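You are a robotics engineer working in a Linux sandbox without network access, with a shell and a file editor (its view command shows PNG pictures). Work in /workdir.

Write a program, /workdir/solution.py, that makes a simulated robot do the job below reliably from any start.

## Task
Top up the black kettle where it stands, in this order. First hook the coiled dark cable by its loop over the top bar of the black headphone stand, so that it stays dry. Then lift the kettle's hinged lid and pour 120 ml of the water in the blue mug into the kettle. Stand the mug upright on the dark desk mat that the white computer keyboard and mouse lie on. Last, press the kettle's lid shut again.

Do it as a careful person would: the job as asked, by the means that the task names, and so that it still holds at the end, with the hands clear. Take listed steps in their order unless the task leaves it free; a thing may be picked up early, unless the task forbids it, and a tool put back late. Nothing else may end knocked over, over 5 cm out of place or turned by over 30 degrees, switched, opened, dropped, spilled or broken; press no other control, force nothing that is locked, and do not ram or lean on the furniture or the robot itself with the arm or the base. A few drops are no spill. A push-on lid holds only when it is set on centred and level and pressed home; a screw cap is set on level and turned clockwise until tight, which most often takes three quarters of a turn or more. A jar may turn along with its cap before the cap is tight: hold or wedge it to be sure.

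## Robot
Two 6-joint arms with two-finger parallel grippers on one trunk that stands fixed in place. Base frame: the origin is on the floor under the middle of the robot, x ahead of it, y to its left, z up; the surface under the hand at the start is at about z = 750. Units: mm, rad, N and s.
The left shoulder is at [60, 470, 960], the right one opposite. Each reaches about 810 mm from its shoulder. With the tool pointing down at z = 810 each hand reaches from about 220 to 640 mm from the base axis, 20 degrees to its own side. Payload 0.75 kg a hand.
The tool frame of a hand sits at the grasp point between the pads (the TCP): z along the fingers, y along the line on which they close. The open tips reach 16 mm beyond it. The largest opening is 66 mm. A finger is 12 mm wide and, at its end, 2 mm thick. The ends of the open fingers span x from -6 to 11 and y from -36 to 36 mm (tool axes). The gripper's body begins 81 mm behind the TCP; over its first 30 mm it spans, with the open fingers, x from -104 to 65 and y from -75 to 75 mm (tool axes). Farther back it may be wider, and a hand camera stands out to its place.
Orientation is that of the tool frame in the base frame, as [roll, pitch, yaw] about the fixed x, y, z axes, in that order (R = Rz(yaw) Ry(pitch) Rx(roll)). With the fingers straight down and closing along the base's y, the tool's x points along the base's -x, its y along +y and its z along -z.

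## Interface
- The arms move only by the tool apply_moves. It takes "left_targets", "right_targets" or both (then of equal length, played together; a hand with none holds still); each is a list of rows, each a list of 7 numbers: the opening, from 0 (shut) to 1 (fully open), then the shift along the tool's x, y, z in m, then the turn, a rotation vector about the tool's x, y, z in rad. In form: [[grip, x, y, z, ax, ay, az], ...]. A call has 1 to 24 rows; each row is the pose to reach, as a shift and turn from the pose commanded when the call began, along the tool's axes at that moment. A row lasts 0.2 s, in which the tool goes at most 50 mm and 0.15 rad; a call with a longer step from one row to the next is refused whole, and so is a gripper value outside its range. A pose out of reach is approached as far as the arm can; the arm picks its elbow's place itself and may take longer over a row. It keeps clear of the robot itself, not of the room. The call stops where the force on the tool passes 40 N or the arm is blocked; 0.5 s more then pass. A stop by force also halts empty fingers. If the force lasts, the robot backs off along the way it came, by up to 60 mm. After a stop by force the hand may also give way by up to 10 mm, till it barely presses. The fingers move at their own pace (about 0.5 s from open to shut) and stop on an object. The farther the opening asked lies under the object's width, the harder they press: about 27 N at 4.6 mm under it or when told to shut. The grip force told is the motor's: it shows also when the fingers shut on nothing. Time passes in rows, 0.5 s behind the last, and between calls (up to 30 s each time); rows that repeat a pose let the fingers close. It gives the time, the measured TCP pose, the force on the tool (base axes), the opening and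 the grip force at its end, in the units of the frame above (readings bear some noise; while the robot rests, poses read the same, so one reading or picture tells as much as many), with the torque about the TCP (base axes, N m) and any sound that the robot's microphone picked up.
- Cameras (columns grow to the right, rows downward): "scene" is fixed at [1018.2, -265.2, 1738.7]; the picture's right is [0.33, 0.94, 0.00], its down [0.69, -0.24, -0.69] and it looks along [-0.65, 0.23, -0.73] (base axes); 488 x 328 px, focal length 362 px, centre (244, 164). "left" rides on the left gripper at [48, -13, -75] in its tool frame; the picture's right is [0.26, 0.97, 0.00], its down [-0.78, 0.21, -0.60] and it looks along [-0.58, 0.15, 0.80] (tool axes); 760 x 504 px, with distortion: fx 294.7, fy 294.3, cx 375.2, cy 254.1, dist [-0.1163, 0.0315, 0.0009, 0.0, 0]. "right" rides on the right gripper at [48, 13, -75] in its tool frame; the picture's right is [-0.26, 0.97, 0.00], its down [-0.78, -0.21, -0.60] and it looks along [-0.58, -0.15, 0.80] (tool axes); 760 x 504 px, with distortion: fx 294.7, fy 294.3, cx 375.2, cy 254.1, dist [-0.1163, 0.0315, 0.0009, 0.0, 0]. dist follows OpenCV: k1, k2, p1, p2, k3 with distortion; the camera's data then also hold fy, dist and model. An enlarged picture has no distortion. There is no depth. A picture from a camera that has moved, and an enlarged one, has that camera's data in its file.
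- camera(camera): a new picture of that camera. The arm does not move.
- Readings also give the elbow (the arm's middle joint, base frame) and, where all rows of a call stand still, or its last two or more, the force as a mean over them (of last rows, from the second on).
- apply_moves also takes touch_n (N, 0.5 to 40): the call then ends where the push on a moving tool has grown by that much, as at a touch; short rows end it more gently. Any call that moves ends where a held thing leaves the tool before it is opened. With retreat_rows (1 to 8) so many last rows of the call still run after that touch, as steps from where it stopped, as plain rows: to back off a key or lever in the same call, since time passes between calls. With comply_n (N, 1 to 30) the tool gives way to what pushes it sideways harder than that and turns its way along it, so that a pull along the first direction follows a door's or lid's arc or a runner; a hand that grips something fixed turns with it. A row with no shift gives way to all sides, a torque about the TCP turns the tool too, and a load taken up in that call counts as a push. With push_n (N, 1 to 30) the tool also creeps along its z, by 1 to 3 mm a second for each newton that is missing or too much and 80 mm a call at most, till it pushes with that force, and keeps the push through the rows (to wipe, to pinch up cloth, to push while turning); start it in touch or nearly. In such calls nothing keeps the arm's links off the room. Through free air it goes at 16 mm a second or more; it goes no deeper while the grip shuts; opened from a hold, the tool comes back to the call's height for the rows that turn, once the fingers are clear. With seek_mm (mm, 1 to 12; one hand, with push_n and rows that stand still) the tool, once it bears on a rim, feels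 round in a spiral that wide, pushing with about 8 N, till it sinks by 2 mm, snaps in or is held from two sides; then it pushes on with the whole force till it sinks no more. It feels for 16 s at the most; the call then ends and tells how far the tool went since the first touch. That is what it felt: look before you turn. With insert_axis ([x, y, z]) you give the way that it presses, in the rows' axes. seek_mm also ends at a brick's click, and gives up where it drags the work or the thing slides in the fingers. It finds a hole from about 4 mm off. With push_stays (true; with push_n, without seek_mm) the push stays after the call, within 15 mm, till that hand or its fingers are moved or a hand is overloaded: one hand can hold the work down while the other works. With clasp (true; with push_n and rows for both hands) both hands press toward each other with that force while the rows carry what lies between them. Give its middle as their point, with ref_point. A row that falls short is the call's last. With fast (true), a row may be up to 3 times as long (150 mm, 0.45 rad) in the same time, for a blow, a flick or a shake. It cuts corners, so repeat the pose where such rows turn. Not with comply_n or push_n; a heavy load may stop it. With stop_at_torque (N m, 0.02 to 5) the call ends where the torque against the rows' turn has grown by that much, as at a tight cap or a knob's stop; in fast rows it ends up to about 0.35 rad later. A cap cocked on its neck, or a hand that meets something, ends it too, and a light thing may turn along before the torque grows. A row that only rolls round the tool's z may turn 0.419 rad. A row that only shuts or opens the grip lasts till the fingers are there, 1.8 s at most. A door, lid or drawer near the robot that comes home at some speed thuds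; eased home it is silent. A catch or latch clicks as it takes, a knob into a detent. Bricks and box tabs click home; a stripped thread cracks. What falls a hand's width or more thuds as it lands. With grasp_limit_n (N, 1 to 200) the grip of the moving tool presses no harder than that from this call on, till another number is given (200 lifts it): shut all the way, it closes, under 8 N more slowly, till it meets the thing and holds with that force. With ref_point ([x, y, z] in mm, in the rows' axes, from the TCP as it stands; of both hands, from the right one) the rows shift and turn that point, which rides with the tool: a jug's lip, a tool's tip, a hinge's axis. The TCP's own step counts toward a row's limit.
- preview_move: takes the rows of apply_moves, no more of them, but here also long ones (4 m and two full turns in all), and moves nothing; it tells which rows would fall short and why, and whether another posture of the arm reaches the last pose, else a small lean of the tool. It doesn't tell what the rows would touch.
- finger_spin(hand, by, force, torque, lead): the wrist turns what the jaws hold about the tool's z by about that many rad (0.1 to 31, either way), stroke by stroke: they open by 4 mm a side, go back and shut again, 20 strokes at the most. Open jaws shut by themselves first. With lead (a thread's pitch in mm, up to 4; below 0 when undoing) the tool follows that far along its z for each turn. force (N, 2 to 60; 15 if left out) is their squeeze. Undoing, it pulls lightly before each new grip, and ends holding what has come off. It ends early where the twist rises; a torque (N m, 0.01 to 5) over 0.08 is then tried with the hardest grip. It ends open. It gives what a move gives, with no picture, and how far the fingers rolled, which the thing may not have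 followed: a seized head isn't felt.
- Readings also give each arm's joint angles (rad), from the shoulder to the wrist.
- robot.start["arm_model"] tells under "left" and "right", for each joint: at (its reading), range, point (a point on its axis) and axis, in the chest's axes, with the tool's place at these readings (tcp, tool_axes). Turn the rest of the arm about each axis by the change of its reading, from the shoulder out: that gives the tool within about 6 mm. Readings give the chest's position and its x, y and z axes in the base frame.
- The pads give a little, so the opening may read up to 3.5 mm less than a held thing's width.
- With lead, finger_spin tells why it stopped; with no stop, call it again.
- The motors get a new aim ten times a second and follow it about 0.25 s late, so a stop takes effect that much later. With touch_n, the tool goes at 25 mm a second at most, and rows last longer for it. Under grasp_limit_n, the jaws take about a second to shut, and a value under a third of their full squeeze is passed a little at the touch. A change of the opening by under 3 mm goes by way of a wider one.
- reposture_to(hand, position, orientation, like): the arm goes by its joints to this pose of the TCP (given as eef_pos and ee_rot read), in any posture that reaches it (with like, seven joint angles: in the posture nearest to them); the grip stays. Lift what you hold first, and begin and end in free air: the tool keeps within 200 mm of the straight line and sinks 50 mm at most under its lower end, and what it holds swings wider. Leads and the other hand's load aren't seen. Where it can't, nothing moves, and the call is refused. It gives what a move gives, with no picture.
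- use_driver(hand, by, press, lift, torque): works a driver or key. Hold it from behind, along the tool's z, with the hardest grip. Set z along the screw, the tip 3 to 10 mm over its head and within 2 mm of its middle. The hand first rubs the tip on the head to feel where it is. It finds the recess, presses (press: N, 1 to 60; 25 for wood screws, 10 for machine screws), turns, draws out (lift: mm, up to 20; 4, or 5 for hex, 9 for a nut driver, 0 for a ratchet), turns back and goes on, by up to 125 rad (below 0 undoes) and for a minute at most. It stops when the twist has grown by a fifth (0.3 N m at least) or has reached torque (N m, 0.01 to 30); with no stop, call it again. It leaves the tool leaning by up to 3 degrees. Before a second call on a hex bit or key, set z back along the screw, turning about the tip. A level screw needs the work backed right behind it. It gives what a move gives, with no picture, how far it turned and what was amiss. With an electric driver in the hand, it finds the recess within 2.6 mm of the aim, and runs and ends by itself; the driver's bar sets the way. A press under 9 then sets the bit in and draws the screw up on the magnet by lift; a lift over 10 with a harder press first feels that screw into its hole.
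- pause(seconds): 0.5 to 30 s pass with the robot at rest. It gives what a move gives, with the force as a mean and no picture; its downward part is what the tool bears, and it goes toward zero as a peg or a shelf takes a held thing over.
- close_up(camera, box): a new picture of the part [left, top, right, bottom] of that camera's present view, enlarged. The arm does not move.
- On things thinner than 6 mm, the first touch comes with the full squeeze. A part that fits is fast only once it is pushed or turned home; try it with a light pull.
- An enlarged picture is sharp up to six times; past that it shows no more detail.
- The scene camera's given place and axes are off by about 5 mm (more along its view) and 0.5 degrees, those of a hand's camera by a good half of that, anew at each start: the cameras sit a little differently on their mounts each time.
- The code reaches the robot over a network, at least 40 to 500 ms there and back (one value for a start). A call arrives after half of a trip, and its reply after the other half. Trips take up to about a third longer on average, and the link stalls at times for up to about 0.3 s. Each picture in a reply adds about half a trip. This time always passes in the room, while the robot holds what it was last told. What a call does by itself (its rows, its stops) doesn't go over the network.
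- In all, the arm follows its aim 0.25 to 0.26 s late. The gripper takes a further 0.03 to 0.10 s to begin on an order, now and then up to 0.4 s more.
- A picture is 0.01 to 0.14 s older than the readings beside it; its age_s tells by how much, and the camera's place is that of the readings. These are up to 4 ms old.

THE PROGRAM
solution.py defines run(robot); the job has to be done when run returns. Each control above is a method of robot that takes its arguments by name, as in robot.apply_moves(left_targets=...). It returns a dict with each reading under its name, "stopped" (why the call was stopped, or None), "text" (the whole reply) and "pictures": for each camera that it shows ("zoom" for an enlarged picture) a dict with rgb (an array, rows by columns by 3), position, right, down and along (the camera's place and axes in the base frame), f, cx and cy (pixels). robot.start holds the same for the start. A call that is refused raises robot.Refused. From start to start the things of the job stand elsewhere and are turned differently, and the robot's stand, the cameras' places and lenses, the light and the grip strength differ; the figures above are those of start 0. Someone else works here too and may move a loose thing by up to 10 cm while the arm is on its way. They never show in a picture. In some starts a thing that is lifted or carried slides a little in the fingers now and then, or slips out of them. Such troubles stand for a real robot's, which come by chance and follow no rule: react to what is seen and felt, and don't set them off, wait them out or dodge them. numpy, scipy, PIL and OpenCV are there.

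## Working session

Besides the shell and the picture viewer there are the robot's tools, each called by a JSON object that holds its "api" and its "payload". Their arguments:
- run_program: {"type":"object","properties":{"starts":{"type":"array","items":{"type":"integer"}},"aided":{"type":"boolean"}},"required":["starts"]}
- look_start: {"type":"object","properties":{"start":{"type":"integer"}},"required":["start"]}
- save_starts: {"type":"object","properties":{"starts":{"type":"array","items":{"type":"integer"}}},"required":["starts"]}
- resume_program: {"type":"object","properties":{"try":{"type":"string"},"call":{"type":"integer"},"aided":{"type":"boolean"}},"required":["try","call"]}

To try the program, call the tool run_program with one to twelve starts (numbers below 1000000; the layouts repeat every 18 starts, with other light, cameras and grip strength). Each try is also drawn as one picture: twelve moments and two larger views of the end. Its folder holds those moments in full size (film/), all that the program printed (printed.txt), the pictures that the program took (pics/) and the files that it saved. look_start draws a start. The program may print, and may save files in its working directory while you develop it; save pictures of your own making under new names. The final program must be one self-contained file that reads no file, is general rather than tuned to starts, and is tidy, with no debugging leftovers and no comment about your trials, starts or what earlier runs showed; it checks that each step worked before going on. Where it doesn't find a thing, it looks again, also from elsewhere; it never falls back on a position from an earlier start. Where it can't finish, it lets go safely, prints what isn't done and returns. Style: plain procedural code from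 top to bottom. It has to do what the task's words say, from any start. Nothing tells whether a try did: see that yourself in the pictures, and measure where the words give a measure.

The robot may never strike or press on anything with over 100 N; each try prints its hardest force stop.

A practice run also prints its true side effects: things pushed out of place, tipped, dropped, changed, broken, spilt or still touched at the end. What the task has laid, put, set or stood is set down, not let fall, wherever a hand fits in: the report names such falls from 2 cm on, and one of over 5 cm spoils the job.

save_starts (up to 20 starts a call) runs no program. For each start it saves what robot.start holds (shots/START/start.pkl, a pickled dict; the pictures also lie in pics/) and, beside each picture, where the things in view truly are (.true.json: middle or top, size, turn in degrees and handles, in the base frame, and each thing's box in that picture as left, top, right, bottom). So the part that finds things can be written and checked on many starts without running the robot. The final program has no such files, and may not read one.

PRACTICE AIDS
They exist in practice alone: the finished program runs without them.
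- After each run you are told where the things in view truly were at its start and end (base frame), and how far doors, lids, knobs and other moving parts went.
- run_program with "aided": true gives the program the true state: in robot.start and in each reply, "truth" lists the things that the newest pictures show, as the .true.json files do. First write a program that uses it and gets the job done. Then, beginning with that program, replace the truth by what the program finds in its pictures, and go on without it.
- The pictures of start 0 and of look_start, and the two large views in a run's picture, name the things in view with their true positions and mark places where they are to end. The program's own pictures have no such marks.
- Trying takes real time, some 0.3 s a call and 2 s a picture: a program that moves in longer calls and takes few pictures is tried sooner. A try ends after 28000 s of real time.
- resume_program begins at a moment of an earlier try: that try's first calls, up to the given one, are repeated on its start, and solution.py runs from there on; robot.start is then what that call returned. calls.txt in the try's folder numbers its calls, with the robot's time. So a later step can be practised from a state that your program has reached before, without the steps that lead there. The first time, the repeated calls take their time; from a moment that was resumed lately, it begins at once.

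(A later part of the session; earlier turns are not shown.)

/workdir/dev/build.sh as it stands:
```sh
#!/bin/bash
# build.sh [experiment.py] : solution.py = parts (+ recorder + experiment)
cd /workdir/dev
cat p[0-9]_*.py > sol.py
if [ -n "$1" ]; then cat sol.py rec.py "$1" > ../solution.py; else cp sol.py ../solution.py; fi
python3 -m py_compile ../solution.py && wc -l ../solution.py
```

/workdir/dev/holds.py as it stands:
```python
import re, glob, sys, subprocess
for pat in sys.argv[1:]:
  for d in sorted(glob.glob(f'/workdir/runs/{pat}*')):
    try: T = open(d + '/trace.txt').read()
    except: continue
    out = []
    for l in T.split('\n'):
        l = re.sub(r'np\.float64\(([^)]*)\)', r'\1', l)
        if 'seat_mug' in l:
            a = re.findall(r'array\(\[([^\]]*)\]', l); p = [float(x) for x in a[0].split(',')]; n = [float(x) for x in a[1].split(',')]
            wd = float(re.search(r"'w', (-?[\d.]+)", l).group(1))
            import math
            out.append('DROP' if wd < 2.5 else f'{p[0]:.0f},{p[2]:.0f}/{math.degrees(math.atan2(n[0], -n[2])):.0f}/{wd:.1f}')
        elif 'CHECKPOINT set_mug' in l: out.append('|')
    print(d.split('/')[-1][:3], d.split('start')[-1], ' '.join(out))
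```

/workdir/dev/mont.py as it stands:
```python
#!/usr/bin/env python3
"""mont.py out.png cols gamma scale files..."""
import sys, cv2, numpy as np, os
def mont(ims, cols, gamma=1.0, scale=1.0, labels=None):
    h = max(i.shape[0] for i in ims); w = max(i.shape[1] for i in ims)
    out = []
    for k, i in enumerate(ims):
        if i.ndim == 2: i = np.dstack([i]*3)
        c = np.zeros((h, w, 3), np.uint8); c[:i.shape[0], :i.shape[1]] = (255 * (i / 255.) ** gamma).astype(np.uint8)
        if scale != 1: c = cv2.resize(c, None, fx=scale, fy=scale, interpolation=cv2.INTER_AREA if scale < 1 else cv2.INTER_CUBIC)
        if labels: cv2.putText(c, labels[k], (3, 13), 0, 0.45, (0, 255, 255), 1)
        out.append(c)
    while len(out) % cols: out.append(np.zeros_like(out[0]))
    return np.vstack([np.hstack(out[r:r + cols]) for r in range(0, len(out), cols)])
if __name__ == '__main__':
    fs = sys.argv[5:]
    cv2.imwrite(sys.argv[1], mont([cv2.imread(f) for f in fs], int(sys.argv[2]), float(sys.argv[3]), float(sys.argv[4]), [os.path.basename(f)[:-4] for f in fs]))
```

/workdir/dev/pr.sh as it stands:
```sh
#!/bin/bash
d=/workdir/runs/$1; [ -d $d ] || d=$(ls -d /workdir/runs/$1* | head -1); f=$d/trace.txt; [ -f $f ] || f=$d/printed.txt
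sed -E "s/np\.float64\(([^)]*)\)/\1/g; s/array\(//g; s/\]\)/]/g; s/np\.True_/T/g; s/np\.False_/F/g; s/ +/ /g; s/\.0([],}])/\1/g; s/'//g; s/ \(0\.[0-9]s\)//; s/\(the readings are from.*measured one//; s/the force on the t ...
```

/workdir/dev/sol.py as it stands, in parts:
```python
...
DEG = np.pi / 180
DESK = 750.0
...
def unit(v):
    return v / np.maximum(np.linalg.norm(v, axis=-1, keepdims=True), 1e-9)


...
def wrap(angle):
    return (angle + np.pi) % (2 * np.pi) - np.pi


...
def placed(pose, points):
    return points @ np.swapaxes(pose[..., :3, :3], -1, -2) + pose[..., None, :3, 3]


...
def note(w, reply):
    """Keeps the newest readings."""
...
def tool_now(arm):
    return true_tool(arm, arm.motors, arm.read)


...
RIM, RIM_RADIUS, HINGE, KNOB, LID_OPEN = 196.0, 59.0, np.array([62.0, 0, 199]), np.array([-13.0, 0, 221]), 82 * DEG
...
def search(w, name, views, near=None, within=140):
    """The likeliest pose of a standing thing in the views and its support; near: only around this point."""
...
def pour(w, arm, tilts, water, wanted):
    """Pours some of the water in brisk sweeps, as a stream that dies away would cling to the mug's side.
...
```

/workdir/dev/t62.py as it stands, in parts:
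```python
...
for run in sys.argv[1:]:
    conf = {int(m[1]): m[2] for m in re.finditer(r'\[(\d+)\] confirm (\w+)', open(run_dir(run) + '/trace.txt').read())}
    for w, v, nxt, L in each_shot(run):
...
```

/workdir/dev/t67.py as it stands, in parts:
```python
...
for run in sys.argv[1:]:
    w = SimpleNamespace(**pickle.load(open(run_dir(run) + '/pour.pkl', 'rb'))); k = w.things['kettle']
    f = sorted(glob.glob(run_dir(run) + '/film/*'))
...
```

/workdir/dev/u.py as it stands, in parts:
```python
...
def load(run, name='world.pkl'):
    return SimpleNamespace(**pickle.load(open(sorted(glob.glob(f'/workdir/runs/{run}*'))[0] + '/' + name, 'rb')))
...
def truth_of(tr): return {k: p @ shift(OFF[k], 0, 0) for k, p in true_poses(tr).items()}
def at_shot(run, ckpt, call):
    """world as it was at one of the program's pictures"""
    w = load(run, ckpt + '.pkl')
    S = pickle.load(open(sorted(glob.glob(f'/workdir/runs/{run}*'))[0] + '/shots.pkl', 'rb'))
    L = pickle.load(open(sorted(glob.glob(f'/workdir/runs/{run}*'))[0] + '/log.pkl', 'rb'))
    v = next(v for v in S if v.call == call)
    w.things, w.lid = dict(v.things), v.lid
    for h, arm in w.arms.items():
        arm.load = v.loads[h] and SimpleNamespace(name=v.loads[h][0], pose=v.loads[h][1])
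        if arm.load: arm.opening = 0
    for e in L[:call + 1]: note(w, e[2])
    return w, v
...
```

{"api": "run_program", "payload": {"starts": [334,335,233,301], "aided": true}}

```text
start 334: the program ran to its end; ended at 425 s after 169 calls; force stops 0; side effects: none; picture: runs/048_start334/film.png
truly, at the start (base frame, mm): coiled cable middle [248.0, -232.0, 757.0], turned -54.0 degrees; headphone stand top [423.0, -302.0, 1021.0], turned -90.0 degrees; kettle lid middle [349.0, -30.0, 949.0], turned to -0.0 degrees (shut 0.0, open 82.0); mug middle [302.0, 188.0, 797.0], turned 143.0 degrees; kettle middle [323.0, -20.0, 848.0], turned 159.0 degrees; desk mat middle [666.0, 305.0, 751.0], turned -91.0 degrees; headphone stand middle [435.0, -301.0, 891.0], turned -90.0 degrees; kettle switch middle [335.0, 79.0, 772.0], turned to -0.0 degrees (shut 0.0, open 14.0)
truly, at the end (base frame, mm): coiled cable middle [420.0, -293.0, 984.0], turned 88.0 degrees; headphone stand top [423.0, -302.0, 1021.0], turned -90.0 degrees; kettle lid middle [349.0, -31.0, 949.0], turned to -0.0 degrees (shut 0.0, open 82.0); mug middle [573.0, 239.0, 800.0], turned -95.0 degrees; kettle middle [323.0, -20.0, 848.0], turned 158.0 degrees; desk mat middle [666.0, 305.0, 751.0], turned -91.0 degrees; headphone stand middle [435.0, -301.0, 891.0], turned -90.0 degrees
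truly, parts that move: kettle lid turns from 0 (shut) to 82 (open) degrees: -0 at the start, -0 to 82 on the way, -0 at the end; kettle switch turns from 0 (shut) to 14 (open) degrees: -0 at the start, -0 to -0 on the way, 0 at the end; right alt key slides from 0 (shut) to 2 (open) mm: -0 at the start, -0 to -0 on the way, -0 at the end; menu key slides from 0 (shut) to 2 (open) mm: -0 at the start, -0 to -0 on the way, -0 at the end; space key slides from 0 (shut) to 2 (open) mm: -0 at the start, -0 to -0 on the way, -0 at the end; right ctrl key slides from 0 (shut) to 2 (open) mm: -0 at the start, -0 to -0 on the way, -0 at the end; number pad comma key slides from 0 (shut) to 2 (open) mm: -0 at the start, -0 to -0 on the way, -0 at the end; number pad point key slides from 0 (shut) to 2 (open) mm: -0 at the start, -0 to -0 on the way, -0 at the end
poured 120 ml

start 335: the program ran to its end; ended at 470 s after 175 calls; force stops 0; side effects: none; picture: runs/048_start335/film.png
truly, at the start (base frame, mm): coiled cable middle [248.0, -399.0, 757.0], turned 78.0 degrees; headphone stand top [409.0, -454.0, 1020.0], turned 160.0 degrees; kettle lid middle [338.0, -107.0, 949.0], turned to -0.0 degrees (shut 0.0, open 82.0); mug middle [290.0, 103.0, 797.0], turned 55.0 degrees; kettle middle [322.0, -131.0, 848.0], turned -122.0 degrees; desk mat middle [666.0, 255.0, 751.0], turned -91.0 degrees; kettle switch middle [228.0, -99.0, 772.0], turned to -0.0 degrees (shut 0.0, open 14.0); headphone stand middle [406.0, -462.0, 890.0], turned 160.0 degrees
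truly, at the end (base frame, mm): coiled cable middle [422.0, -452.0, 981.0], turned -15.0 degrees; headphone stand top [412.0, -453.0, 1020.0], turned 157.0 degrees; kettle lid middle [337.0, -108.0, 949.0], turned to -0.0 degrees (shut 0.0, open 82.0); mug middle [566.0, 319.0, 800.0], turned 129.0 degrees; kettle middle [321.0, -131.0, 848.0], turned -123.0 degrees; desk mat middle [666.0, 255.0, 751.0], turned -91.0 degrees; kettle switch middle [227.0, -99.0, 772.0], turned to 0.0 degrees (shut 0.0, open 14.0)
truly, parts that move: kettle lid turns from 0 (shut) to 82 (open) degrees: -0 at the start, -0 to 81.8 on the way, -0 at the end; kettle switch turns from 0 (shut) to 14 (open) degrees: -0 at the start, -0 to -0 on the way, 0 at the end; space key slides from 0 (shut) to 2 (open) mm: -0 at the start, -0 to -0 on the way, -0 at the end; right alt key slides from 0 (shut) to 2 (open) mm: -0 at the start, -0 to -0 on the way, -0 at the end; number pad zero key slides from 0 (shut) to 2 (open) mm: -0 at the start, -0 to -0 on the way, -0 at the end; number pad point key slides from 0 (shut) to 2 (open) mm: -0 at the start, -0 to -0 on the way, -0 at the end; arrow right key slides from 0 (shut) to 2 (open) mm: -0 at the start, -0 to -0 on the way, -0 at the end; number pad comma key slides from 0 (shut) to 2 (open) mm: -0 at the start, -0 to -0 on the way, -0 at the end
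poured 127 ml

start 233: the program ran to its end; ended at 525 s after 208 calls; force stops 0; side effects: none; picture: runs/048_start233/film.png
truly, at the start (base frame, mm): coiled cable middle [302.0, -253.0, 757.0], turned 167.0 degrees; headphone stand top [428.0, -384.0, 1020.0], turned 170.0 degrees; kettle lid middle [353.0, -51.0, 949.0], turned to -0.0 degrees (shut 0.0, open 82.0); mug middle [375.0, 329.0, 797.0], turned 71.0 degrees; kettle middle [345.0, -24.0, 848.0], turned 106.0 degrees; desk mat middle [666.0, 305.0, 751.0], turned -91.0 degrees; kettle switch middle [432.0, 26.0, 772.0], turned to -0.0 degrees (shut 0.0, open 14.0); headphone stand middle [426.0, -393.0, 890.0], turned 170.0 degrees
truly, at the end (base frame, mm): coiled cable middle [438.0, -374.0, 981.0], turned -29.0 degrees; headphone stand top [428.0, -384.0, 1020.0], turned 170.0 degrees; kettle lid middle [353.0, -51.0, 949.0], turned to -0.0 degrees (shut 0.0, open 82.0); mug middle [592.0, 188.0, 800.0], turned 43.0 degrees; kettle middle [345.0, -24.0, 848.0], turned 106.0 degrees; desk mat middle [666.0, 305.0, 751.0], turned -91.0 degrees; headphone stand middle [426.0, -393.0, 890.0], turned 170.0 degrees
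truly, parts that move: kettle lid turns from 0 (shut) to 82 (open) degrees: -0 at the start, -0 to 82 on the way, -0 at the end; kettle switch turns from 0 (shut) to 14 (open) degrees: -0 at the start, -0 to -0 on the way, 0 at the end; right alt key slides from 0 (shut) to 2 (open) mm: -0 at the start, -0 to -0 on the way, -0 at the end; menu key slides from 0 (shut) to 2 (open) mm: -0 at the start, -0 to -0 on the way, -0 at the end; space key slides from 0 (shut) to 2 (open) mm: -0 at the start, -0 to -0 on the way, -0 at the end; alt key slides from 0 (shut) to 2 (open) mm: -0 at the start, -0 to -0 on the way, -0 at the end; right ctrl key slides from 0 (shut) to 2 (open) mm: -0 at the start, -0 to -0 on the way, -0 at the end; arrow left key slides from 0 (shut) to 2 (open) mm: -0 at the start, -0 to -0 on the way, -0 at the end
poured 117 ml

start 301: the program ran to its end; ended at 427 s after 178 calls; force stops 0; side effects: none; picture: runs/048_start301/film.png
truly, at the start (base frame, mm): coiled cable middle [304.0, -213.0, 757.0], turned 97.0 degrees; headphone stand top [462.0, -352.0, 1020.0], turned -90.0 degrees; kettle lid middle [355.0, 8.0, 949.0], turned to -0.0 degrees (shut 0.0, open 82.0); mug middle [308.0, 275.0, 797.0], turned 9.0 degrees; kettle middle [382.0, -2.0, 848.0], turned -20.0 degrees; desk mat middle [716.0, 355.0, 751.0], turned -91.0 degrees; kettle switch middle [372.0, -101.0, 772.0], turned to -0.0 degrees (shut 0.0, open 14.0)
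truly, at the end (base frame, mm): coiled cable middle [450.0, -359.0, 980.0], turned -123.0 degrees; headphone stand top [461.0, -353.0, 1020.0], turned -90.0 degrees; kettle lid middle [351.0, 7.0, 949.0], turned to -0.0 degrees (shut 0.0, open 82.0); mug middle [608.0, 261.0, 800.0], turned 177.0 degrees; kettle middle [378.0, -1.0, 848.0], turned -16.0 degrees; desk mat middle [716.0, 355.0, 751.0], turned -91.0 degrees
truly, parts that move: kettle lid turns from 0 (shut) to 82 (open) degrees: -0 at the start, -0 to 82 on the way, -0 at the end; kettle switch turns from 0 (shut) to 14 (open) degrees: -0 at the start, -0 to -0 on the way, 0 at the end; number pad zero key slides from 0 (shut) to 2 (open) mm: -0 at the start, -0 to -0 on the way, -0 at the end; number pad point key slides from 0 (shut) to 2 (open) mm: -0 at the start, -0 to -0 on the way, -0 at the end; number pad comma key slides from 0 (shut) to 2 (open) mm: -0 at the start, -0 to -0 on the way, -0 at the end; arrow right key slides from 0 (shut) to 2 (open) mm: -0 at the start, -0 to -0 on the way, -0 at the end; arrow down key slides from 0 (shut) to 2 (open) mm: -0 at the start, -0 to -0 on the way, -0 at the end; arrow left key slides from 0 (shut) to 2 (open) mm: -0 at the start, -0 to -0 on the way, -0 at the end
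poured 120 ml
```

```bash
cd /workdir/dev; ./build.sh; python3 holds.py 048; for r in 048_start335 048_start233 048_start334; do echo "=== $r"; ./pr.sh $r | sed -n '/== top_up/,/== shut_lid/p' | grep -E "seat_mug|STOP|SOUND|grip |gauge|sweep|Error" | head -34; done
```

```text
2060 ../solution.py
048 233 3,-8/20/7.1 5,-8/20/5.3 5,-8/20/5.3 5,-8/20/5.3 | 5,-9/27/6.8 5,-9/27/6.8 5,-8/23/6.2 5,-7/23/6.2 5,-7/22/6.2 3,-1/15/5.0 3,-0/14/5.0 | 6,-11/28/6.9 5,-11/28/6.9 5,-11/27/6.9 5,-11/27/6.9 |
048 301 6,-9/26/7.4 6,-9/26/7.4 6,-9/26/7.3 6,-9/26/6.9 6,-9/26/6.9 6,-8/25/6.8 6,-8/26/6.8 |
048 334 7,-10/32/7.5 7,-10/33/7.4 6,-14/27/7.4 6,-14/26/7.4 6,-14/26/7.7 6,-13/25/7.4 6,-13/25/7.4 |
048 335 7,-10/23/6.1 7,-10/23/6.1 7,-10/24/6.0 7,-11/23/6.0 7,-10/23/6.0 5,-6/13/4.2 5,-6/13/4.2 |
=== 048_start335
 [93] gauge -> 181.1
 [101] grip 0 left -> 7.8
 [104] seat_mug left -> (True 4.5 [7. 35. -10.] [0.4  0.02 -0.92] w 6.1 bend 87 F 15 {[287 101 804] 62 t5})
 [107] seat_mug left -> (True 0.5 [7. 35. -10.] [0.4  0.03 -0.92] w 6.1 bend 83 F 15 {[287 106 842] 63 t0})
 [115] seat_mug left -> (True 25.4 [7. 35. -10.] [0.41 -0.  -0.91] w 6 bend 75 F 19 {[371 45 987] 132 t26})
 [119] seat_mug left -> (True 43.2 [7. 35. -11.] [0.4  0.01 -0.92] w 6 bend 63 F 20 {[403 -43 997] 109 t43})
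 [120] sweep_to_keep 181.1 121.1 0.7330382858376184 -> 63.8
 [126] seat_mug left -> (True 39.9 [7. 35. -10.] [0.39 -0.02 -0.92] w 6 bend 63 F 13 {[402 -42 985] 110 t41})
 [127] sweep_to_keep 128.8 61.1 0.7330382858376184 -> 76.2
 [140] seat_mug left -> (True 9.7 [5. 35. -6.] [0.23 0.01 -0.97] w 4.2 bend 61 F 18 {[573 315 853] 129 t10})
 [143] seat_mug left -> (True 0.6 [5. 36. -6.] [0.23 0.01 -0.97] w 4.2 bend 53 F 23 {[567 322 815] 129 t1})
 [145] grip 44.0 left -> 44.1
 [151] gauge -> 54.5
=== 048_start233
 [87] gauge -> 181.1
 [93] grip 0 left -> 7.3
 [96] seat_mug left -> (True 8.4 [3. 37. -8.] [0.34 0.05 -0.94] w 7.1 bend 122 F 17 {[378 338 812] 81 t8})
 [99] seat_mug left -> (True 0.2 [5. 37. -8.] [0.34 0.05 -0.94] w 5.3 bend 119 F 13 {[375 335 849] 81 t0})
 [103] seat_mug left -> (True 0.5 [5. 37. -8.] [0.34 0.05 -0.94] w 5.3 bend 101 F 16 {[254 107 857] 53 t0})
 [106] seat_mug left -> (True 0.3 [5. 37. -8.] [0.34 0.05 -0.94] w 5.3 bend 104 F 4 {[254 108 810] 54 t0})
 [108] grip 44.0 left -> 44.6
 [120] grip 0 right -> 6.8
 [123] seat_mug right -> (True 2.1 [5. -35. -9.] [0.46 -0.02 -0.89] w 6.8 bend 67 F 14 {[257 102 799] 49 t3})
 [126] seat_mug right -> (True 1.3 [5. -36. -9.] [0.45 -0.03 -0.89] w 6.8 bend 67 F 15 {[255 102 831] 49 t2})
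 [131] seat_mug right -> (True 27.7 [5. -36. -8.] [0.39 -0.03 -0.92] w 6.2 bend 90 F 3 {[363 -150 1058] 56 t28})
 [135] seat_mug right -> (True 41.8 [5. -36. -7.] [0.39 -0.03 -0.92] w 6.2 bend 95 F 3 {[416 -99 1003] 78 t42})
 [136] sweep_to_keep 181.1 121.1 0.7330382858376184 -> 63.8
 [142] seat_mug right -> (True 42.1 [5. -36. -7.] [0.38 -0.03 -0.92] w 6.2 bend 95 F 15 {[416 -100 999] 79 t42})
 [143] sweep_to_keep 121.9 61.1 0.7330382858376184 -> 76.1
 [151] seat_mug right -> (True 9 [3. -38. -1.] [0.25 -0.1  -0.96] w 5 bend 58 F 4 {[263 101 850] 33 t10})
 [154] seat_mug right -> (True 0.3 [3. -38. -0.] [0.24 -0.1  -0.96] w 5 bend 61 F 4 {[257 102 811] 33 t1})
 [156] grip 44.0 right -> 43.9
 [163] gauge -> 63.7
 [170] grip 0 left -> 7.0
 [173] seat_mug left -> (True 1.9 [6. 35. -11.] [0.47 0.02 -0.88] w 6.9 bend 112 F 15 {[257 106 811] 34 t2})
 [176] seat_mug left -> (True 0.2 [5. 36. -11.] [0.47 0.02 -0.88] w 6.9 bend 110 F 14 {[259 105 850] 35 t1})
 [180] seat_mug left -> (True 0.8 [5. 36. -11.] [0.46 0.02 -0.89] w 6.9 bend 66 F 21 {[592 187 861] 42 t1})
 [183] seat_mug left -> (True 0.1 [5. 36. -11.] [0.46 0.03 -0.89] w 6.9 bend 68 F 6 {[590 188 813] 43 t0})
 [185] grip 44.0 left -> 43.8
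 [190] gauge -> 63.7
=== 048_start334
 [87] gauge -> 180.1
 [96] grip 0 left -> 7.5
 [99] seat_mug left -> (True 3.2 [7. 36. -10.] [0.53 -0.  -0.85] w 7.5 bend 74 F 14 {[297 185 808] 147 t2})
 [102] seat_mug left -> (True 0.7 [7. 36. -10.] [0.54 -0.  -0.84] w 7.4 bend 71 F 14 {[296 185 848] 147 t5})
 [106] seat_mug left -> (True 29.6 [6. 34. -14.] [0.45 0.03 -0.89] w 7.4 bend 55 F 13 {[413 116 984] -178 t29})
 [112] seat_mug left -> (True 41.3 [6. 33. -14.] [0.44 0.02 -0.9 ] w 7.4 bend 50 F 32 {[382 -76 1034] -156 t41})
 [116] sweep_to_keep 180.1 120.1 0.7330382858376184 -> 64.0
 [122] seat_mug left -> (True 42.3 [6. 33. -14.] [0.44 0.01 -0.9 ] w 7.7 bend 51 F 13 {[383 -75 1041] -156 t42})
 [126] sweep_to_keep 122.0 60.1 0.7330382858376184 -> 76.3
 [133] seat_mug left -> (True 1.7 [6. 34. -13.] [0.42 0.01 -0.91] w 7.4 bend 61 F 6 {[576 242 859] -95 t2})
 [136] seat_mug left -> (True 0.3 [6. 34. -13.] [0.42 0.01 -0.91] w 7.4 bend 63 F 6 {[573 243 814] -95 t0})
 [138] grip 44.0 left -> 44.3
 [144] gauge -> 60.0
```

```bash
cd /workdir; sed -n 1,75p dev/p3_things.py
cat > solution.py <<'E'
def run(robot):
    print(robot.start.get("stopped"), [robot.start[k] for k in ("left_eef_pos", "left_ee_rot", "left_joint angles", "left_width", "left_force")])
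    for t in robot.camera(camera="scene").get("truth", []):
        if t["name"] in ("mug", "kettle"):
            print(t)
E
```

```text
# ---------------------------------------------------------------- shapes of the things
# Each has its origin on the desk under its axis. Its x points to the kettle's or the mug's handle, to the
# tip of the stand's bar or to the cable's plugs.

def spaced(corners, step):
    """Points along a polyline and its directions there."""
    corners = np.array(corners, float)
    length = np.r_[0, np.cumsum(np.linalg.norm(np.diff(corners, axis=0), axis=1))]
    marks = (np.arange(int(length[-1] / step) + 1) + 0.5) * length[-1] / (int(length[-1] / step) + 1)
    ahead, behind = (np.column_stack([np.interp(marks + d, length, c) for c in corners.T]) for d in (0.3, -0.3))
    return (ahead + behind) / 2, unit(ahead - behind)


def arc(radius, z, first=0, last=360):
    return radius * heading(np.linspace(first, last, 61) * DEG) + z * Z


def make_shape(edges=(), rods=(), cones=(), circles=(), guards=(), step=6.0):
    """edges: polylines; rods: (polyline, radius); cones: (x, lower z, its radius, upper z, its radius);
    circles: (radius, z) to search by; guards: rods that only serve for keeping clear."""
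    lines = [spaced(edge, step) for edge in edges] + [np.zeros((2, 0, 3))]
    tubes = [np.column_stack([*spaced(line, step)]) for line, _ in rods]
    tubes = [np.column_stack([t, np.tile([radius, 0], (len(t), 1))]) for t, (_, radius) in zip(tubes, rods)]
    for x, z0, r0, z1, r1 in cones:
        if z1 - z0 > 25:
            at, way = spaced([(x, 0, z0), (x, 0, z1)], step)
            slope = np.full(len(at), (r1 - r0) / (z1 - z0))
            tubes.append(np.column_stack([at, way, r0 + slope * (at[:, 2] - z0), slope]))
    points, tubes = np.vstack([p for p, _ in lines]), np.vstack(tubes + [np.zeros((0, 8))])
    extent = np.vstack([points, tubes[:, :3]])
    middle = (extent.min(0) + extent.max(0)) / 2
    return SimpleNamespace(
        points=points, ways=np.vstack([d for _, d in lines]), cones=cones, circles=circles, tubes=tubes,
        middle=middle, size=np.linalg.norm(extent - middle, axis=1).max() + 25,
        rods=[(*np.array(ends, float), radius) for line, radius in (*rods, *guards) for ends in zip(line, line[1:])])


MUG_RADIUS, MUG_HEIGHT, MUG_BORE, MUG_FLOOR = 39.0, 95.0, 34.3, 6.0
EAR = [(41, 76), (50, 80), (60, 76), (68, 66), (71, 54), (68, 40), (60, 27), (50, 20), (41, 16)]
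HANDLE = spaced([(50, 0, 82), (62, 0, 78), (70, 0, 67), (73, 0, 54), (70, 0, 39), (61, 0, 26), (50, 0, 18)], 4)[0]
MUG = make_shape(
    edges=[arc(MUG_RADIUS - 1.2, MUG_HEIGHT - 0.4), arc(MUG_RADIUS - 1, 1)],
    cones=[(0, 0, MUG_RADIUS, MUG_HEIGHT - 1, MUG_RADIUS)],
    rods=[([(x, y, z) for x, z in EAR], 4) for y in (-3, 3)],
    circles=[(MUG_RADIUS - 1.2, MUG_HEIGHT)], step=4.0)

RIM, RIM_RADIUS, HINGE, KNOB, LID_OPEN = 196.0, 59.0, np.array([62.0, 0, 199]), np.array([-13.0, 0, 221]), 82 * DEG
SPOUT = [(-30, 51, RIM), (-46, 35, RIM), (-60, 19, RIM), (-72, 8, RIM), (-77, 0, RIM)]
BOW = [(66, 174), (100, 173), (117, 166), (126, 150), (129, 70), (122, 52), (105, 43), (78, 42)]
KETTLE = make_shape(
    edges=[arc(RIM_RADIUS, RIM, -120, 120), SPOUT, SPOUT * np.array([1, -1, 1]), arc(77, 4)],
    cones=[(0, 0, 78, RIM - 2, RIM_RADIUS), (-45, 170, 20, RIM - 2, 30)],
    rods=[([(x, 0, z) for x, z in BOW], 11.5), ([(40, -69, 22), (55, -95, 22)], 8)],
    circles=[(RIM_RADIUS, RIM), (77, 4)])
LID = make_shape(
    edges=[arc(57.5, 200, -133, 133), [(-39, -41, 200), (-39, 41, 200)], arc(11, KNOB[2]) + KNOB[0] * X],
    cones=[(7, 188, 44, 204, 48), (KNOB[0], 205, 5, 225, 11)], step=4.0,
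    guards=[([*arc(53, 198, -133, 133)[::10], (-36, -39, 198)], 7)])
LID_KNOB = make_shape(edges=[arc(11, KNOB[2]) + KNOB[0] * X], cones=LID.cones[1:], step=2.0)

BAR, BAR_RADIUS, POST, BEND, TIP = 262.0, 8.0, -36.0, 52.0, np.array([66.0, 0, 272])
STAND = make_shape(
    edges=[arc(65, 8)], cones=[(0, 0, 65, 8, 65)], circles=[(65, 8)], step=5.0,
    rods=[([(POST, 0, 12), (POST, 0, BAR - 8)], 6.5), ([(POST + 4, 0, BAR), (BEND, 0, BAR), TIP], BAR_RADIUS)])

COIL, COIL_HALF, COIL_Z = 29.5, 5.0, 6.0
CABLE = make_shape(
    edges=[*([(53, y, 6), (85, y, 5)] for y in (17.5, 6.5, -8.5, -15.5)),
           [(86, 7, 5), (86, 17, 5)], [(86, -9, 5), (86, -15, 5)]],
    rods=[([tuple(p) for p in arc(COIL, COIL_Z)[::3]], COIL_HALF), ([(36, 15, 4), (42, 12, 4), (52, 12, 4)], 1.3),
          ([(35, -15, 4), (42, -12, 4), (52, -12, 4)], 1.3)],
    circles=[(COIL - COIL_HALF, COIL_Z), (COIL + COIL_HALF, COIL_Z)], step=3.0)
LOOP = make_shape(rods=[(arc(COIL - 1, 0)[::3], COIL_HALF - 1)], step=3.0)
SHAPES = {"kettle": KETTLE, "mug": MUG, "stand": STAND, "cable": CABLE, "lid": LID}
```

{"api": "resume_program", "payload": {"try": "046_start334", "call": 131, "aided": true}}

```text
start 334: the program ran to its end; ended at 340 s after 1 calls; force stops 0; side effects: mug blue tipped; spilled 12 ml or g; mug blue is still touched; something was spilt; picture: runs/049_start334/film.png
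truly, at the start (base frame, mm): coiled cable middle [248.0, -232.0, 757.0], turned -54.0 degrees; headphone stand top [423.0, -302.0, 1021.0], turned -90.0 degrees; kettle lid middle [349.0, -30.0, 949.0], turned to -0.0 degrees (shut 0.0, open 82.0); mug middle [302.0, 188.0, 797.0], turned 143.0 degrees; kettle middle [323.0, -20.0, 848.0], turned 159.0 degrees; desk mat middle [666.0, 305.0, 751.0], turned -91.0 degrees; headphone stand middle [435.0, -301.0, 891.0], turned -90.0 degrees; kettle switch middle [335.0, 79.0, 772.0], turned to -0.0 degrees (shut 0.0, open 14.0)
truly, at the end (base frame, mm): coiled cable middle [424.0, -299.0, 978.0], turned 89.0 degrees; headphone stand top [423.0, -302.0, 1021.0], turned -90.0 degrees; kettle lid middle [302.0, -12.0, 1006.0], turned to 81.8 degrees (shut 0.0, open 82.0); mug middle [402.0, -68.0, 1034.0], turned 38.0 degrees; kettle middle [322.0, -20.0, 848.0], turned 159.0 degrees; desk mat middle [666.0, 305.0, 751.0], turned -91.0 degrees; kettle switch middle [335.0, 79.0, 772.0], turned to 0.0 degrees (shut 0.0, open 14.0); headphone stand middle [435.0, -301.0, 891.0], turned -90.0 degrees
truly, parts that move: kettle lid turns from 0 (shut) to 82 (open) degrees: -0 at the start, -0 to 81.8 on the way, 81.8 at the end; kettle switch turns from 0 (shut) to 14 (open) degrees: -0 at the start, -0 to -0 on the way, 0 at the end; right alt key slides from 0 (shut) to 2 (open) mm: -0 at the start, -0 to -0 on the way, -0 at the end; menu key slides from 0 (shut) to 2 (open) mm: -0 at the start, -0 to -0 on the way, -0 at the end; space key slides from 0 (shut) to 2 (open) mm: -0 at the start, -0 to -0 on the way, -0 at the end; right ctrl key slides from 0 (shut) to 2 (open) mm: -0 at the start, -0 to -0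 on the way, -0 at the end; number pad comma key slides from 0 (shut) to 2 (open) mm: -0 at the start, -0 to -0 on the way, -0 at the end; number pad point key slides from 0 (shut) to 2 (open) mm: -0 at the start, -0 to -0 on the way, -0 at the end
None [[405.6, -63.4, 1076.0], [-2.367, -0.721, -2.505], [0.824, 0.506, 0.0, 1.098, 0.815, 0.848, 1.429], 6.2, [-1.3, -0.5, -14.7]]
{'name': 'mug', 'centre': [402.0, -68.0, 1034.0], 'size': [116.0, 78.0, 95.0], 'yaw': 38.0, 'tilt': 42, 'foot_top_z': [965.0, 1102.0], 'handles': [[441.0, -31.0, 1032.0]]}
{'name': 'kettle', 'centre': [322.0, -20.0, 848.0], 'size': [219.0, 156.0, 196.0], 'yaw': 159.0, 'tilt': 0, 'foot_top_z': [750.0, 946.0], 'handles': [[235.0, 14.0, 863.0]]}
```

{"api": "resume_program", "payload": {"try": "046_start334", "call": 130, "aided": true}}

```text
start 334: the program ran to its end; ended at 337 s after 1 calls; force stops 0; side effects: mug blue tipped; spilled 11 ml or g; mug blue is still touched; something was spilt; picture: runs/050_start334/film.png
truly, at the start (base frame, mm): coiled cable middle [248.0, -232.0, 757.0], turned -54.0 degrees; headphone stand top [423.0, -302.0, 1021.0], turned -90.0 degrees; kettle lid middle [349.0, -30.0, 949.0], turned to -0.0 degrees (shut 0.0, open 82.0); mug middle [302.0, 188.0, 797.0], turned 143.0 degrees; kettle middle [323.0, -20.0, 848.0], turned 159.0 degrees; desk mat middle [666.0, 305.0, 751.0], turned -91.0 degrees; headphone stand middle [435.0, -301.0, 891.0], turned -90.0 degrees; kettle switch middle [335.0, 79.0, 772.0], turned to -0.0 degrees (shut 0.0, open 14.0)
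truly, at the end (base frame, mm): coiled cable middle [424.0, -299.0, 978.0], turned 89.0 degrees; headphone stand top [423.0, -302.0, 1021.0], turned -90.0 degrees; kettle lid middle [302.0, -12.0, 1006.0], turned to 81.8 degrees (shut 0.0, open 82.0); mug middle [405.0, -65.0, 1035.0], turned 38.0 degrees; kettle middle [322.0, -20.0, 848.0], turned 159.0 degrees; desk mat middle [666.0, 305.0, 751.0], turned -91.0 degrees; kettle switch middle [335.0, 79.0, 772.0], turned to 0.0 degrees (shut 0.0, open 14.0); headphone stand middle [435.0, -301.0, 891.0], turned -90.0 degrees
truly, parts that move: kettle lid turns from 0 (shut) to 82 (open) degrees: -0 at the start, -0 to 81.8 on the way, 81.8 at the end; kettle switch turns from 0 (shut) to 14 (open) degrees: -0 at the start, -0 to -0 on the way, 0 at the end; right alt key slides from 0 (shut) to 2 (open) mm: -0 at the start, -0 to -0 on the way, -0 at the end; menu key slides from 0 (shut) to 2 (open) mm: -0 at the start, -0 to -0 on the way, -0 at the end; space key slides from 0 (shut) to 2 (open) mm: -0 at the start, -0 to -0 on the way, -0 at the end; right ctrl key slides from 0 (shut) to 2 (open) mm: -0 at the start, -0 to -0 on the way, -0 at the end; number pad comma key slides from 0 (shut) to 2 (open) mm: -0 at the start, -0 to -0 on the way, -0 at the end; number pad point key slides from 0 (shut) to 2 (open) mm: -0 at the start, -0 to -0 on the way, -0 at the end
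None [[407.5, -61.4, 1077.8], [-2.363, -0.709, -2.508], [0.82, 0.504, 0.0, 1.093, 0.806, 0.853, 1.428], 6.9, [17.0, -16.8, -2.1]]
{'name': 'mug', 'centre': [405.0, -65.0, 1035.0], 'size': [116.0, 78.0, 95.0], 'yaw': 38.0, 'tilt': 42, 'foot_top_z': [967.0, 1103.0], 'handles': [[444.0, -28.0, 1035.0]]}
{'name': 'kettle', 'centre': [322.0, -20.0, 848.0], 'size': [219.0, 156.0, 196.0], 'yaw': 159.0, 'tilt': 0, 'foot_top_z': [750.0, 946.0], 'handles': [[235.0, 14.0, 863.0]]}
```

```bash
cd /workdir/dev; ./build.sh
```

```text
2060 ../solution.py
```

```bash
cd /workdir/dev; ls -la ../runs/048_start334 | awk '{print $5,$9}' | tr '\n' ';'; echo; ls ../runs/042_start147 | tr '\n' ' '; echo
cat > aim.py <<'E'
from u import *
import re
rows = []
for pat in sys.argv[1:]:
  for d in sorted(glob.glob(f'/workdir/runs/{pat}*')):
    try:
        T = re.sub(r'np\.float64\(([^)]*)\)', r'\1', open(d + '/trace.txt').read()).split('\n'); L = pickle.load(open(d + '/log.pkl', 'rb'))
        w = SimpleNamespace(**pickle.load(open(d + '/pour.pkl', 'rb')))
    except Exception as e: continue
    last = None
    for l in T:
        if 'seat_mug' in l: last = l
        if 'sweep_to_keep' in l and last:
            call = int(re.search(r'\[(\d+)\]', last).group(1)); hand = 'left' if 'seat_mug left' in last else 'right'
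            a = [np.array([float(x) for x in s.split(',')]) for s in re.findall(r'array\(\[([^\]]*)\]', last)]
            tr = {}
            for e in L[:call + 1]:
                note(w, e[2])
                for t in e[2].get('truth', []): tr[t['name'] + (' top' if 'top' in t else '')] = t
            if 'mug' not in tr: break
            arm = w.arms[hand]; tool = tool_now(arm)
            top = placed(tool, a[0][None])[0]; axis = unit(tool[:3, :3] @ a[1]); mid = top - 47.5 * axis
            m = tr['mug']; true_mid = np.array(m['centre']) - 19 * unit(np.array(m['handles'][0]) - m['centre'])
            K = truth_of(tr)['kettle']; B = w.things['kettle']
            ke = K[:3, 3] - B[:3, 3]; me = true_mid - mid
            d_ = unit(axis * [1, 1, 0]); lip = top + 36.3 * unit(np.cross(np.cross(Z, axis), axis)) * np.sign(unit(np.cross(np.cross(Z, axis), axis)) @ d_)
            e = me - ke
            print(d.split('/')[-1], hand[0], 'mug err', me.round(), 'kettle err', ke[:2].round(), 'along %.0f across %.0f' % (e @ d_, e @ np.cross(Z, d_)), 'above %.0f' % (lip[2] - DESK - RIM), 'bearing in kettle %.0f' % (wrap(np.arctan2(d_[1], d_[0]) - np.arctan2(K[1, 0], K[0, 0])) / DEG), 'tilt', m['tilt'], round(np.arccos(axis[2]) / DEG))
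            break
E
python3 aim.py 03 04
```

```text
 ;4096 .;4096 ..;3621 calls.txt;4096 film;1243439 film.png;23160648 find_things.pkl;23160474 hang_cable.pkl;608354 log.pkl;23163785 mug_to_mat.pkl;23161049 open_lid.pkl;4096 pics;23162998 pour.pkl;15 printed.txt;23163606 set_mug.pkl;40897025 shots.pkl;23163810 shut_lid.pkl;106320 solution.py;23162448 take_mug.pkl;23163785 top_up.pkl;17359 trace.txt;
calls.txt film.png log.pkl printed.txt solution.py trace.txt 
030_start38 l mug err [13. -4. -7.] kettle err [11. -5.] along -2 across 0 above 73 bearing in kettle -81 tilt 38 39
030_start39 l mug err [ 3. -5. -5.] kettle err [ 5. -0.] along -5 across -0 above 110 bearing in kettle 65 tilt 42 42
030_start40 l mug err [-3.  3. -4.] kettle err [-4.  1.] along -3 across -2 above 73 bearing in kettle -70 tilt 41 41
030_start42 l mug err [-5. -3. -6.] kettle err [-8.  3.] along -6 across 2 above 83 bearing in kettle -56 tilt 41 41
030_start44 l mug err [ 6.  9. -2.] kettle err [6. 5.] along -2 across -4 above 72 bearing in kettle -80 tilt 41 41
030_start48 l mug err [ 3.  5. -4.] kettle err [2. 4.] along 0 across -2 above 110 bearing in kettle 67 tilt 42 41
030_start49 l mug err [ 2. -5. -4.] kettle err [ 3. -1.] along -3 across -2 above 72 bearing in kettle 68 tilt 39 39
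031_start2 l mug err [12. -3. -5.] kettle err [ 9. -8.] along -6 across -2 above 73 bearing in kettle -75 tilt 40 41
031_start8 l mug err [ 7. 10.  0.] kettle err [4. 8.] along -3 across -1 above 63 bearing in kettle -71 tilt 42 42
037_start72 r mug err [-1. -3. -5.] kettle err [-4. -3.] along -3 across -0 above 72 bearing in kettle 66 tilt 41 41
037_start73 l mug err [ 5.  3. -3.] kettle err [1. 2.] along -5 across -0 above 63 bearing in kettle -79 tilt 43 42
037_start74 l mug err [10. -5. -6.] kettle err [ 9. -6.] along -1 across -0 above 72 bearing in kettle -81 tilt 42 42
037_start76 l mug err [-1.  1. -7.] kettle err [-4.  1.] along -3 across 1 above 72 bearing in kettle -71 tilt 40 40
037_start79 l mug err [ 4. -1. -6.] kettle err [ 2. -2.] along -0 across -2 above 103 bearing in kettle -37 tilt 41 41
037_start80 l mug err [7. 9. 1.] kettle err [5. 3.] along -2 across -6 above 73 bearing in kettle -80 tilt 41 41
038_start82 l mug err [-2.  0. -8.] kettle err [-5.  2.] along -3 across -1 above 110 bearing in kettle -39 tilt 42 42
038_start83 l mug err [-2.  4. -4.] kettle err [-5.  2.] along -3 across -2 above 84 bearing in kettle -72 tilt 43 43
038_start85 l mug err [ 2. -4. -3.] kettle err [ 2. -1.] along -3 across -2 above 72 bearing in kettle 69 tilt 39 39
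038_start86 l mug err [ 2.  3. -5.] kettle err [1. 2.] along 0 across -1 above 81 bearing in kettle -51 tilt 42 41
038_start87 l mug err [ 1.  1. -4.] kettle err [ 0. -2.] along -2 across -2 above 70 bearing in kettle -71 tilt 42 42
038_start89 r mug err [ 1.  6. -6.] kettle err [2. 2.] along 1 across -3 above 72 bearing in kettle 65 tilt 41 41
038_start90 r mug err [-1. -3. -4.] kettle err [-3. -4.] along -3 across -1 above 68 bearing in kettle 64 tilt 42 42
039_start100 l mug err [-1.  2. -5.] kettle err [-6.  6.] along -6 across -2 above 108 bearing in kettle -31 tilt 43 43
039_start101 l mug err [-1.  2. -1.] kettle err [-6.  2.] along -5 across -1 above 70 bearing in kettle -63 tilt 41 41
039_start91 l mug err [ 5.  1. -4.] kettle err [1. 2.] along -3 across 1 above 67 bearing in kettle -87 tilt 42 42
039_start93 l mug err [ 3. -4. -3.] kettle err [3. 1.] along -4 across -3 above 114 bearing in kettle 59 tilt 41 41
039_start94 l mug err [-4.  3. -5.] kettle err [-6.  4.] along -2 across 2 above 67 bearing in kettle -69 tilt 42 41
039_start96 l mug err [-6. -4. -5.] kettle err [-6. -2.] along -2 across 1 above 107 bearing in kettle -63 tilt 42 42
039_start97 l mug err [ 4. -2. -5.] kettle err [0. 6.] along -8 across 3 above 103 bearing in kettle -40 tilt 42 42
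039_start98 l mug err [ 6.  7. -2.] kettle err [3. 4.] along -4 across -3 above 72 bearing in kettle -79 tilt 42 42
039_start99 l mug err [ 0.  2. -0.] kettle err [-3. -2.] along -5 across -1 above 70 bearing in kettle -67 tilt 40 39
040_start103 l mug err [ 1. -4. -5.] kettle err [ 3. -2.] along -3 across -0 above 72 bearing in kettle 69 tilt 39 39
040_start104 l mug err [-1.  2. -8.] kettle err [-0.  4.] along -1 across 2 above 88 bearing in kettle -55 tilt 37 40
040_start105 l mug err [ 2.  1. -6.] kettle err [ 1. -1.] along -2 across -2 above 87 bearing in kettle -59 tilt 41 41
040_start106 l mug err [ 1. -2. -3.] kettle err [-4. -0.] along -5 across -2 above 74 bearing in kettle -58 tilt 41 41
040_start107 r mug err [ 3.  3. -2.] kettle err [1. 3.] along -2 across -1 above 80 bearing in kettle 62 tilt 41 41
040_start125 r mug err [ 3.  4. -5.] kettle err [2. 6.] along -1 across 2 above 73 bearing in kettle 64 tilt 42 41
040_start126 r mug err [-1. -4. -4.] kettle err [-5. -4.] along -3 across -1 above 68 bearing in kettle 66 tilt 42 42
040_start143 r mug err [ 4.  4. -4.] kettle err [-0.  3.] along -4 across -1 above 86 bearing in kettle 64 tilt 42 42
042_start104 l mug err [ 1.  2. -2.] kettle err [-0.  4.] along -2 across 0 above 84 bearing in kettle -52 tilt 42 41
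042_start145 l mug err [ 3.  3. -3.] kettle err [3. 2.] along -0 across -1 above 68 bearing in kettle -89 tilt 41 40
042_start146 l mug err [13. -3. -4.] kettle err [ 9. -9.] along -7 across -2 above 71 bearing in kettle -79 tilt 41 41
042_start148 l mug err [-3.  2. -4.] kettle err [-5.  5.] along -0 across 3 above 70 bearing in kettle -71 tilt 42 42
042_start150 l mug err [-5. -5. -5.] kettle err [-6. -1.] along -3 across 3 above 84 bearing in kettle -55 tilt 41 41
042_start152 l mug err [ 5.  9. -1.] kettle err [5. 1.] along -1 across -7 above 69 bearing in kettle -78 tilt 42 41
042_start153 l mug err [-1.  4. -2.] kettle err [-1. -0.] along -4 across -3 above 80 bearing in kettle -57 tilt 42 42
048_start233 r mug err [ 2.  3. -4.] kettle err [-0.  3.] along -3 across -0 above 70 bearing in kettle 62 tilt 42 42
048_start301 l mug err [ 1. -3. -3.] kettle err [ 4. -2.] along -3 across 2 above 68 bearing in kettle 65 tilt 42 41
048_start334 l mug err [-2.  3. -7.] kettle err [-5.  4.] along -2 across -2 above 108 bearing in kettle -32 tilt 41 42
048_start335 l mug err [-1.  3. -2.] kettle err [-7.  2.] along -5 across -1 above 68 bearing in kettle -62 tilt 43 43
```

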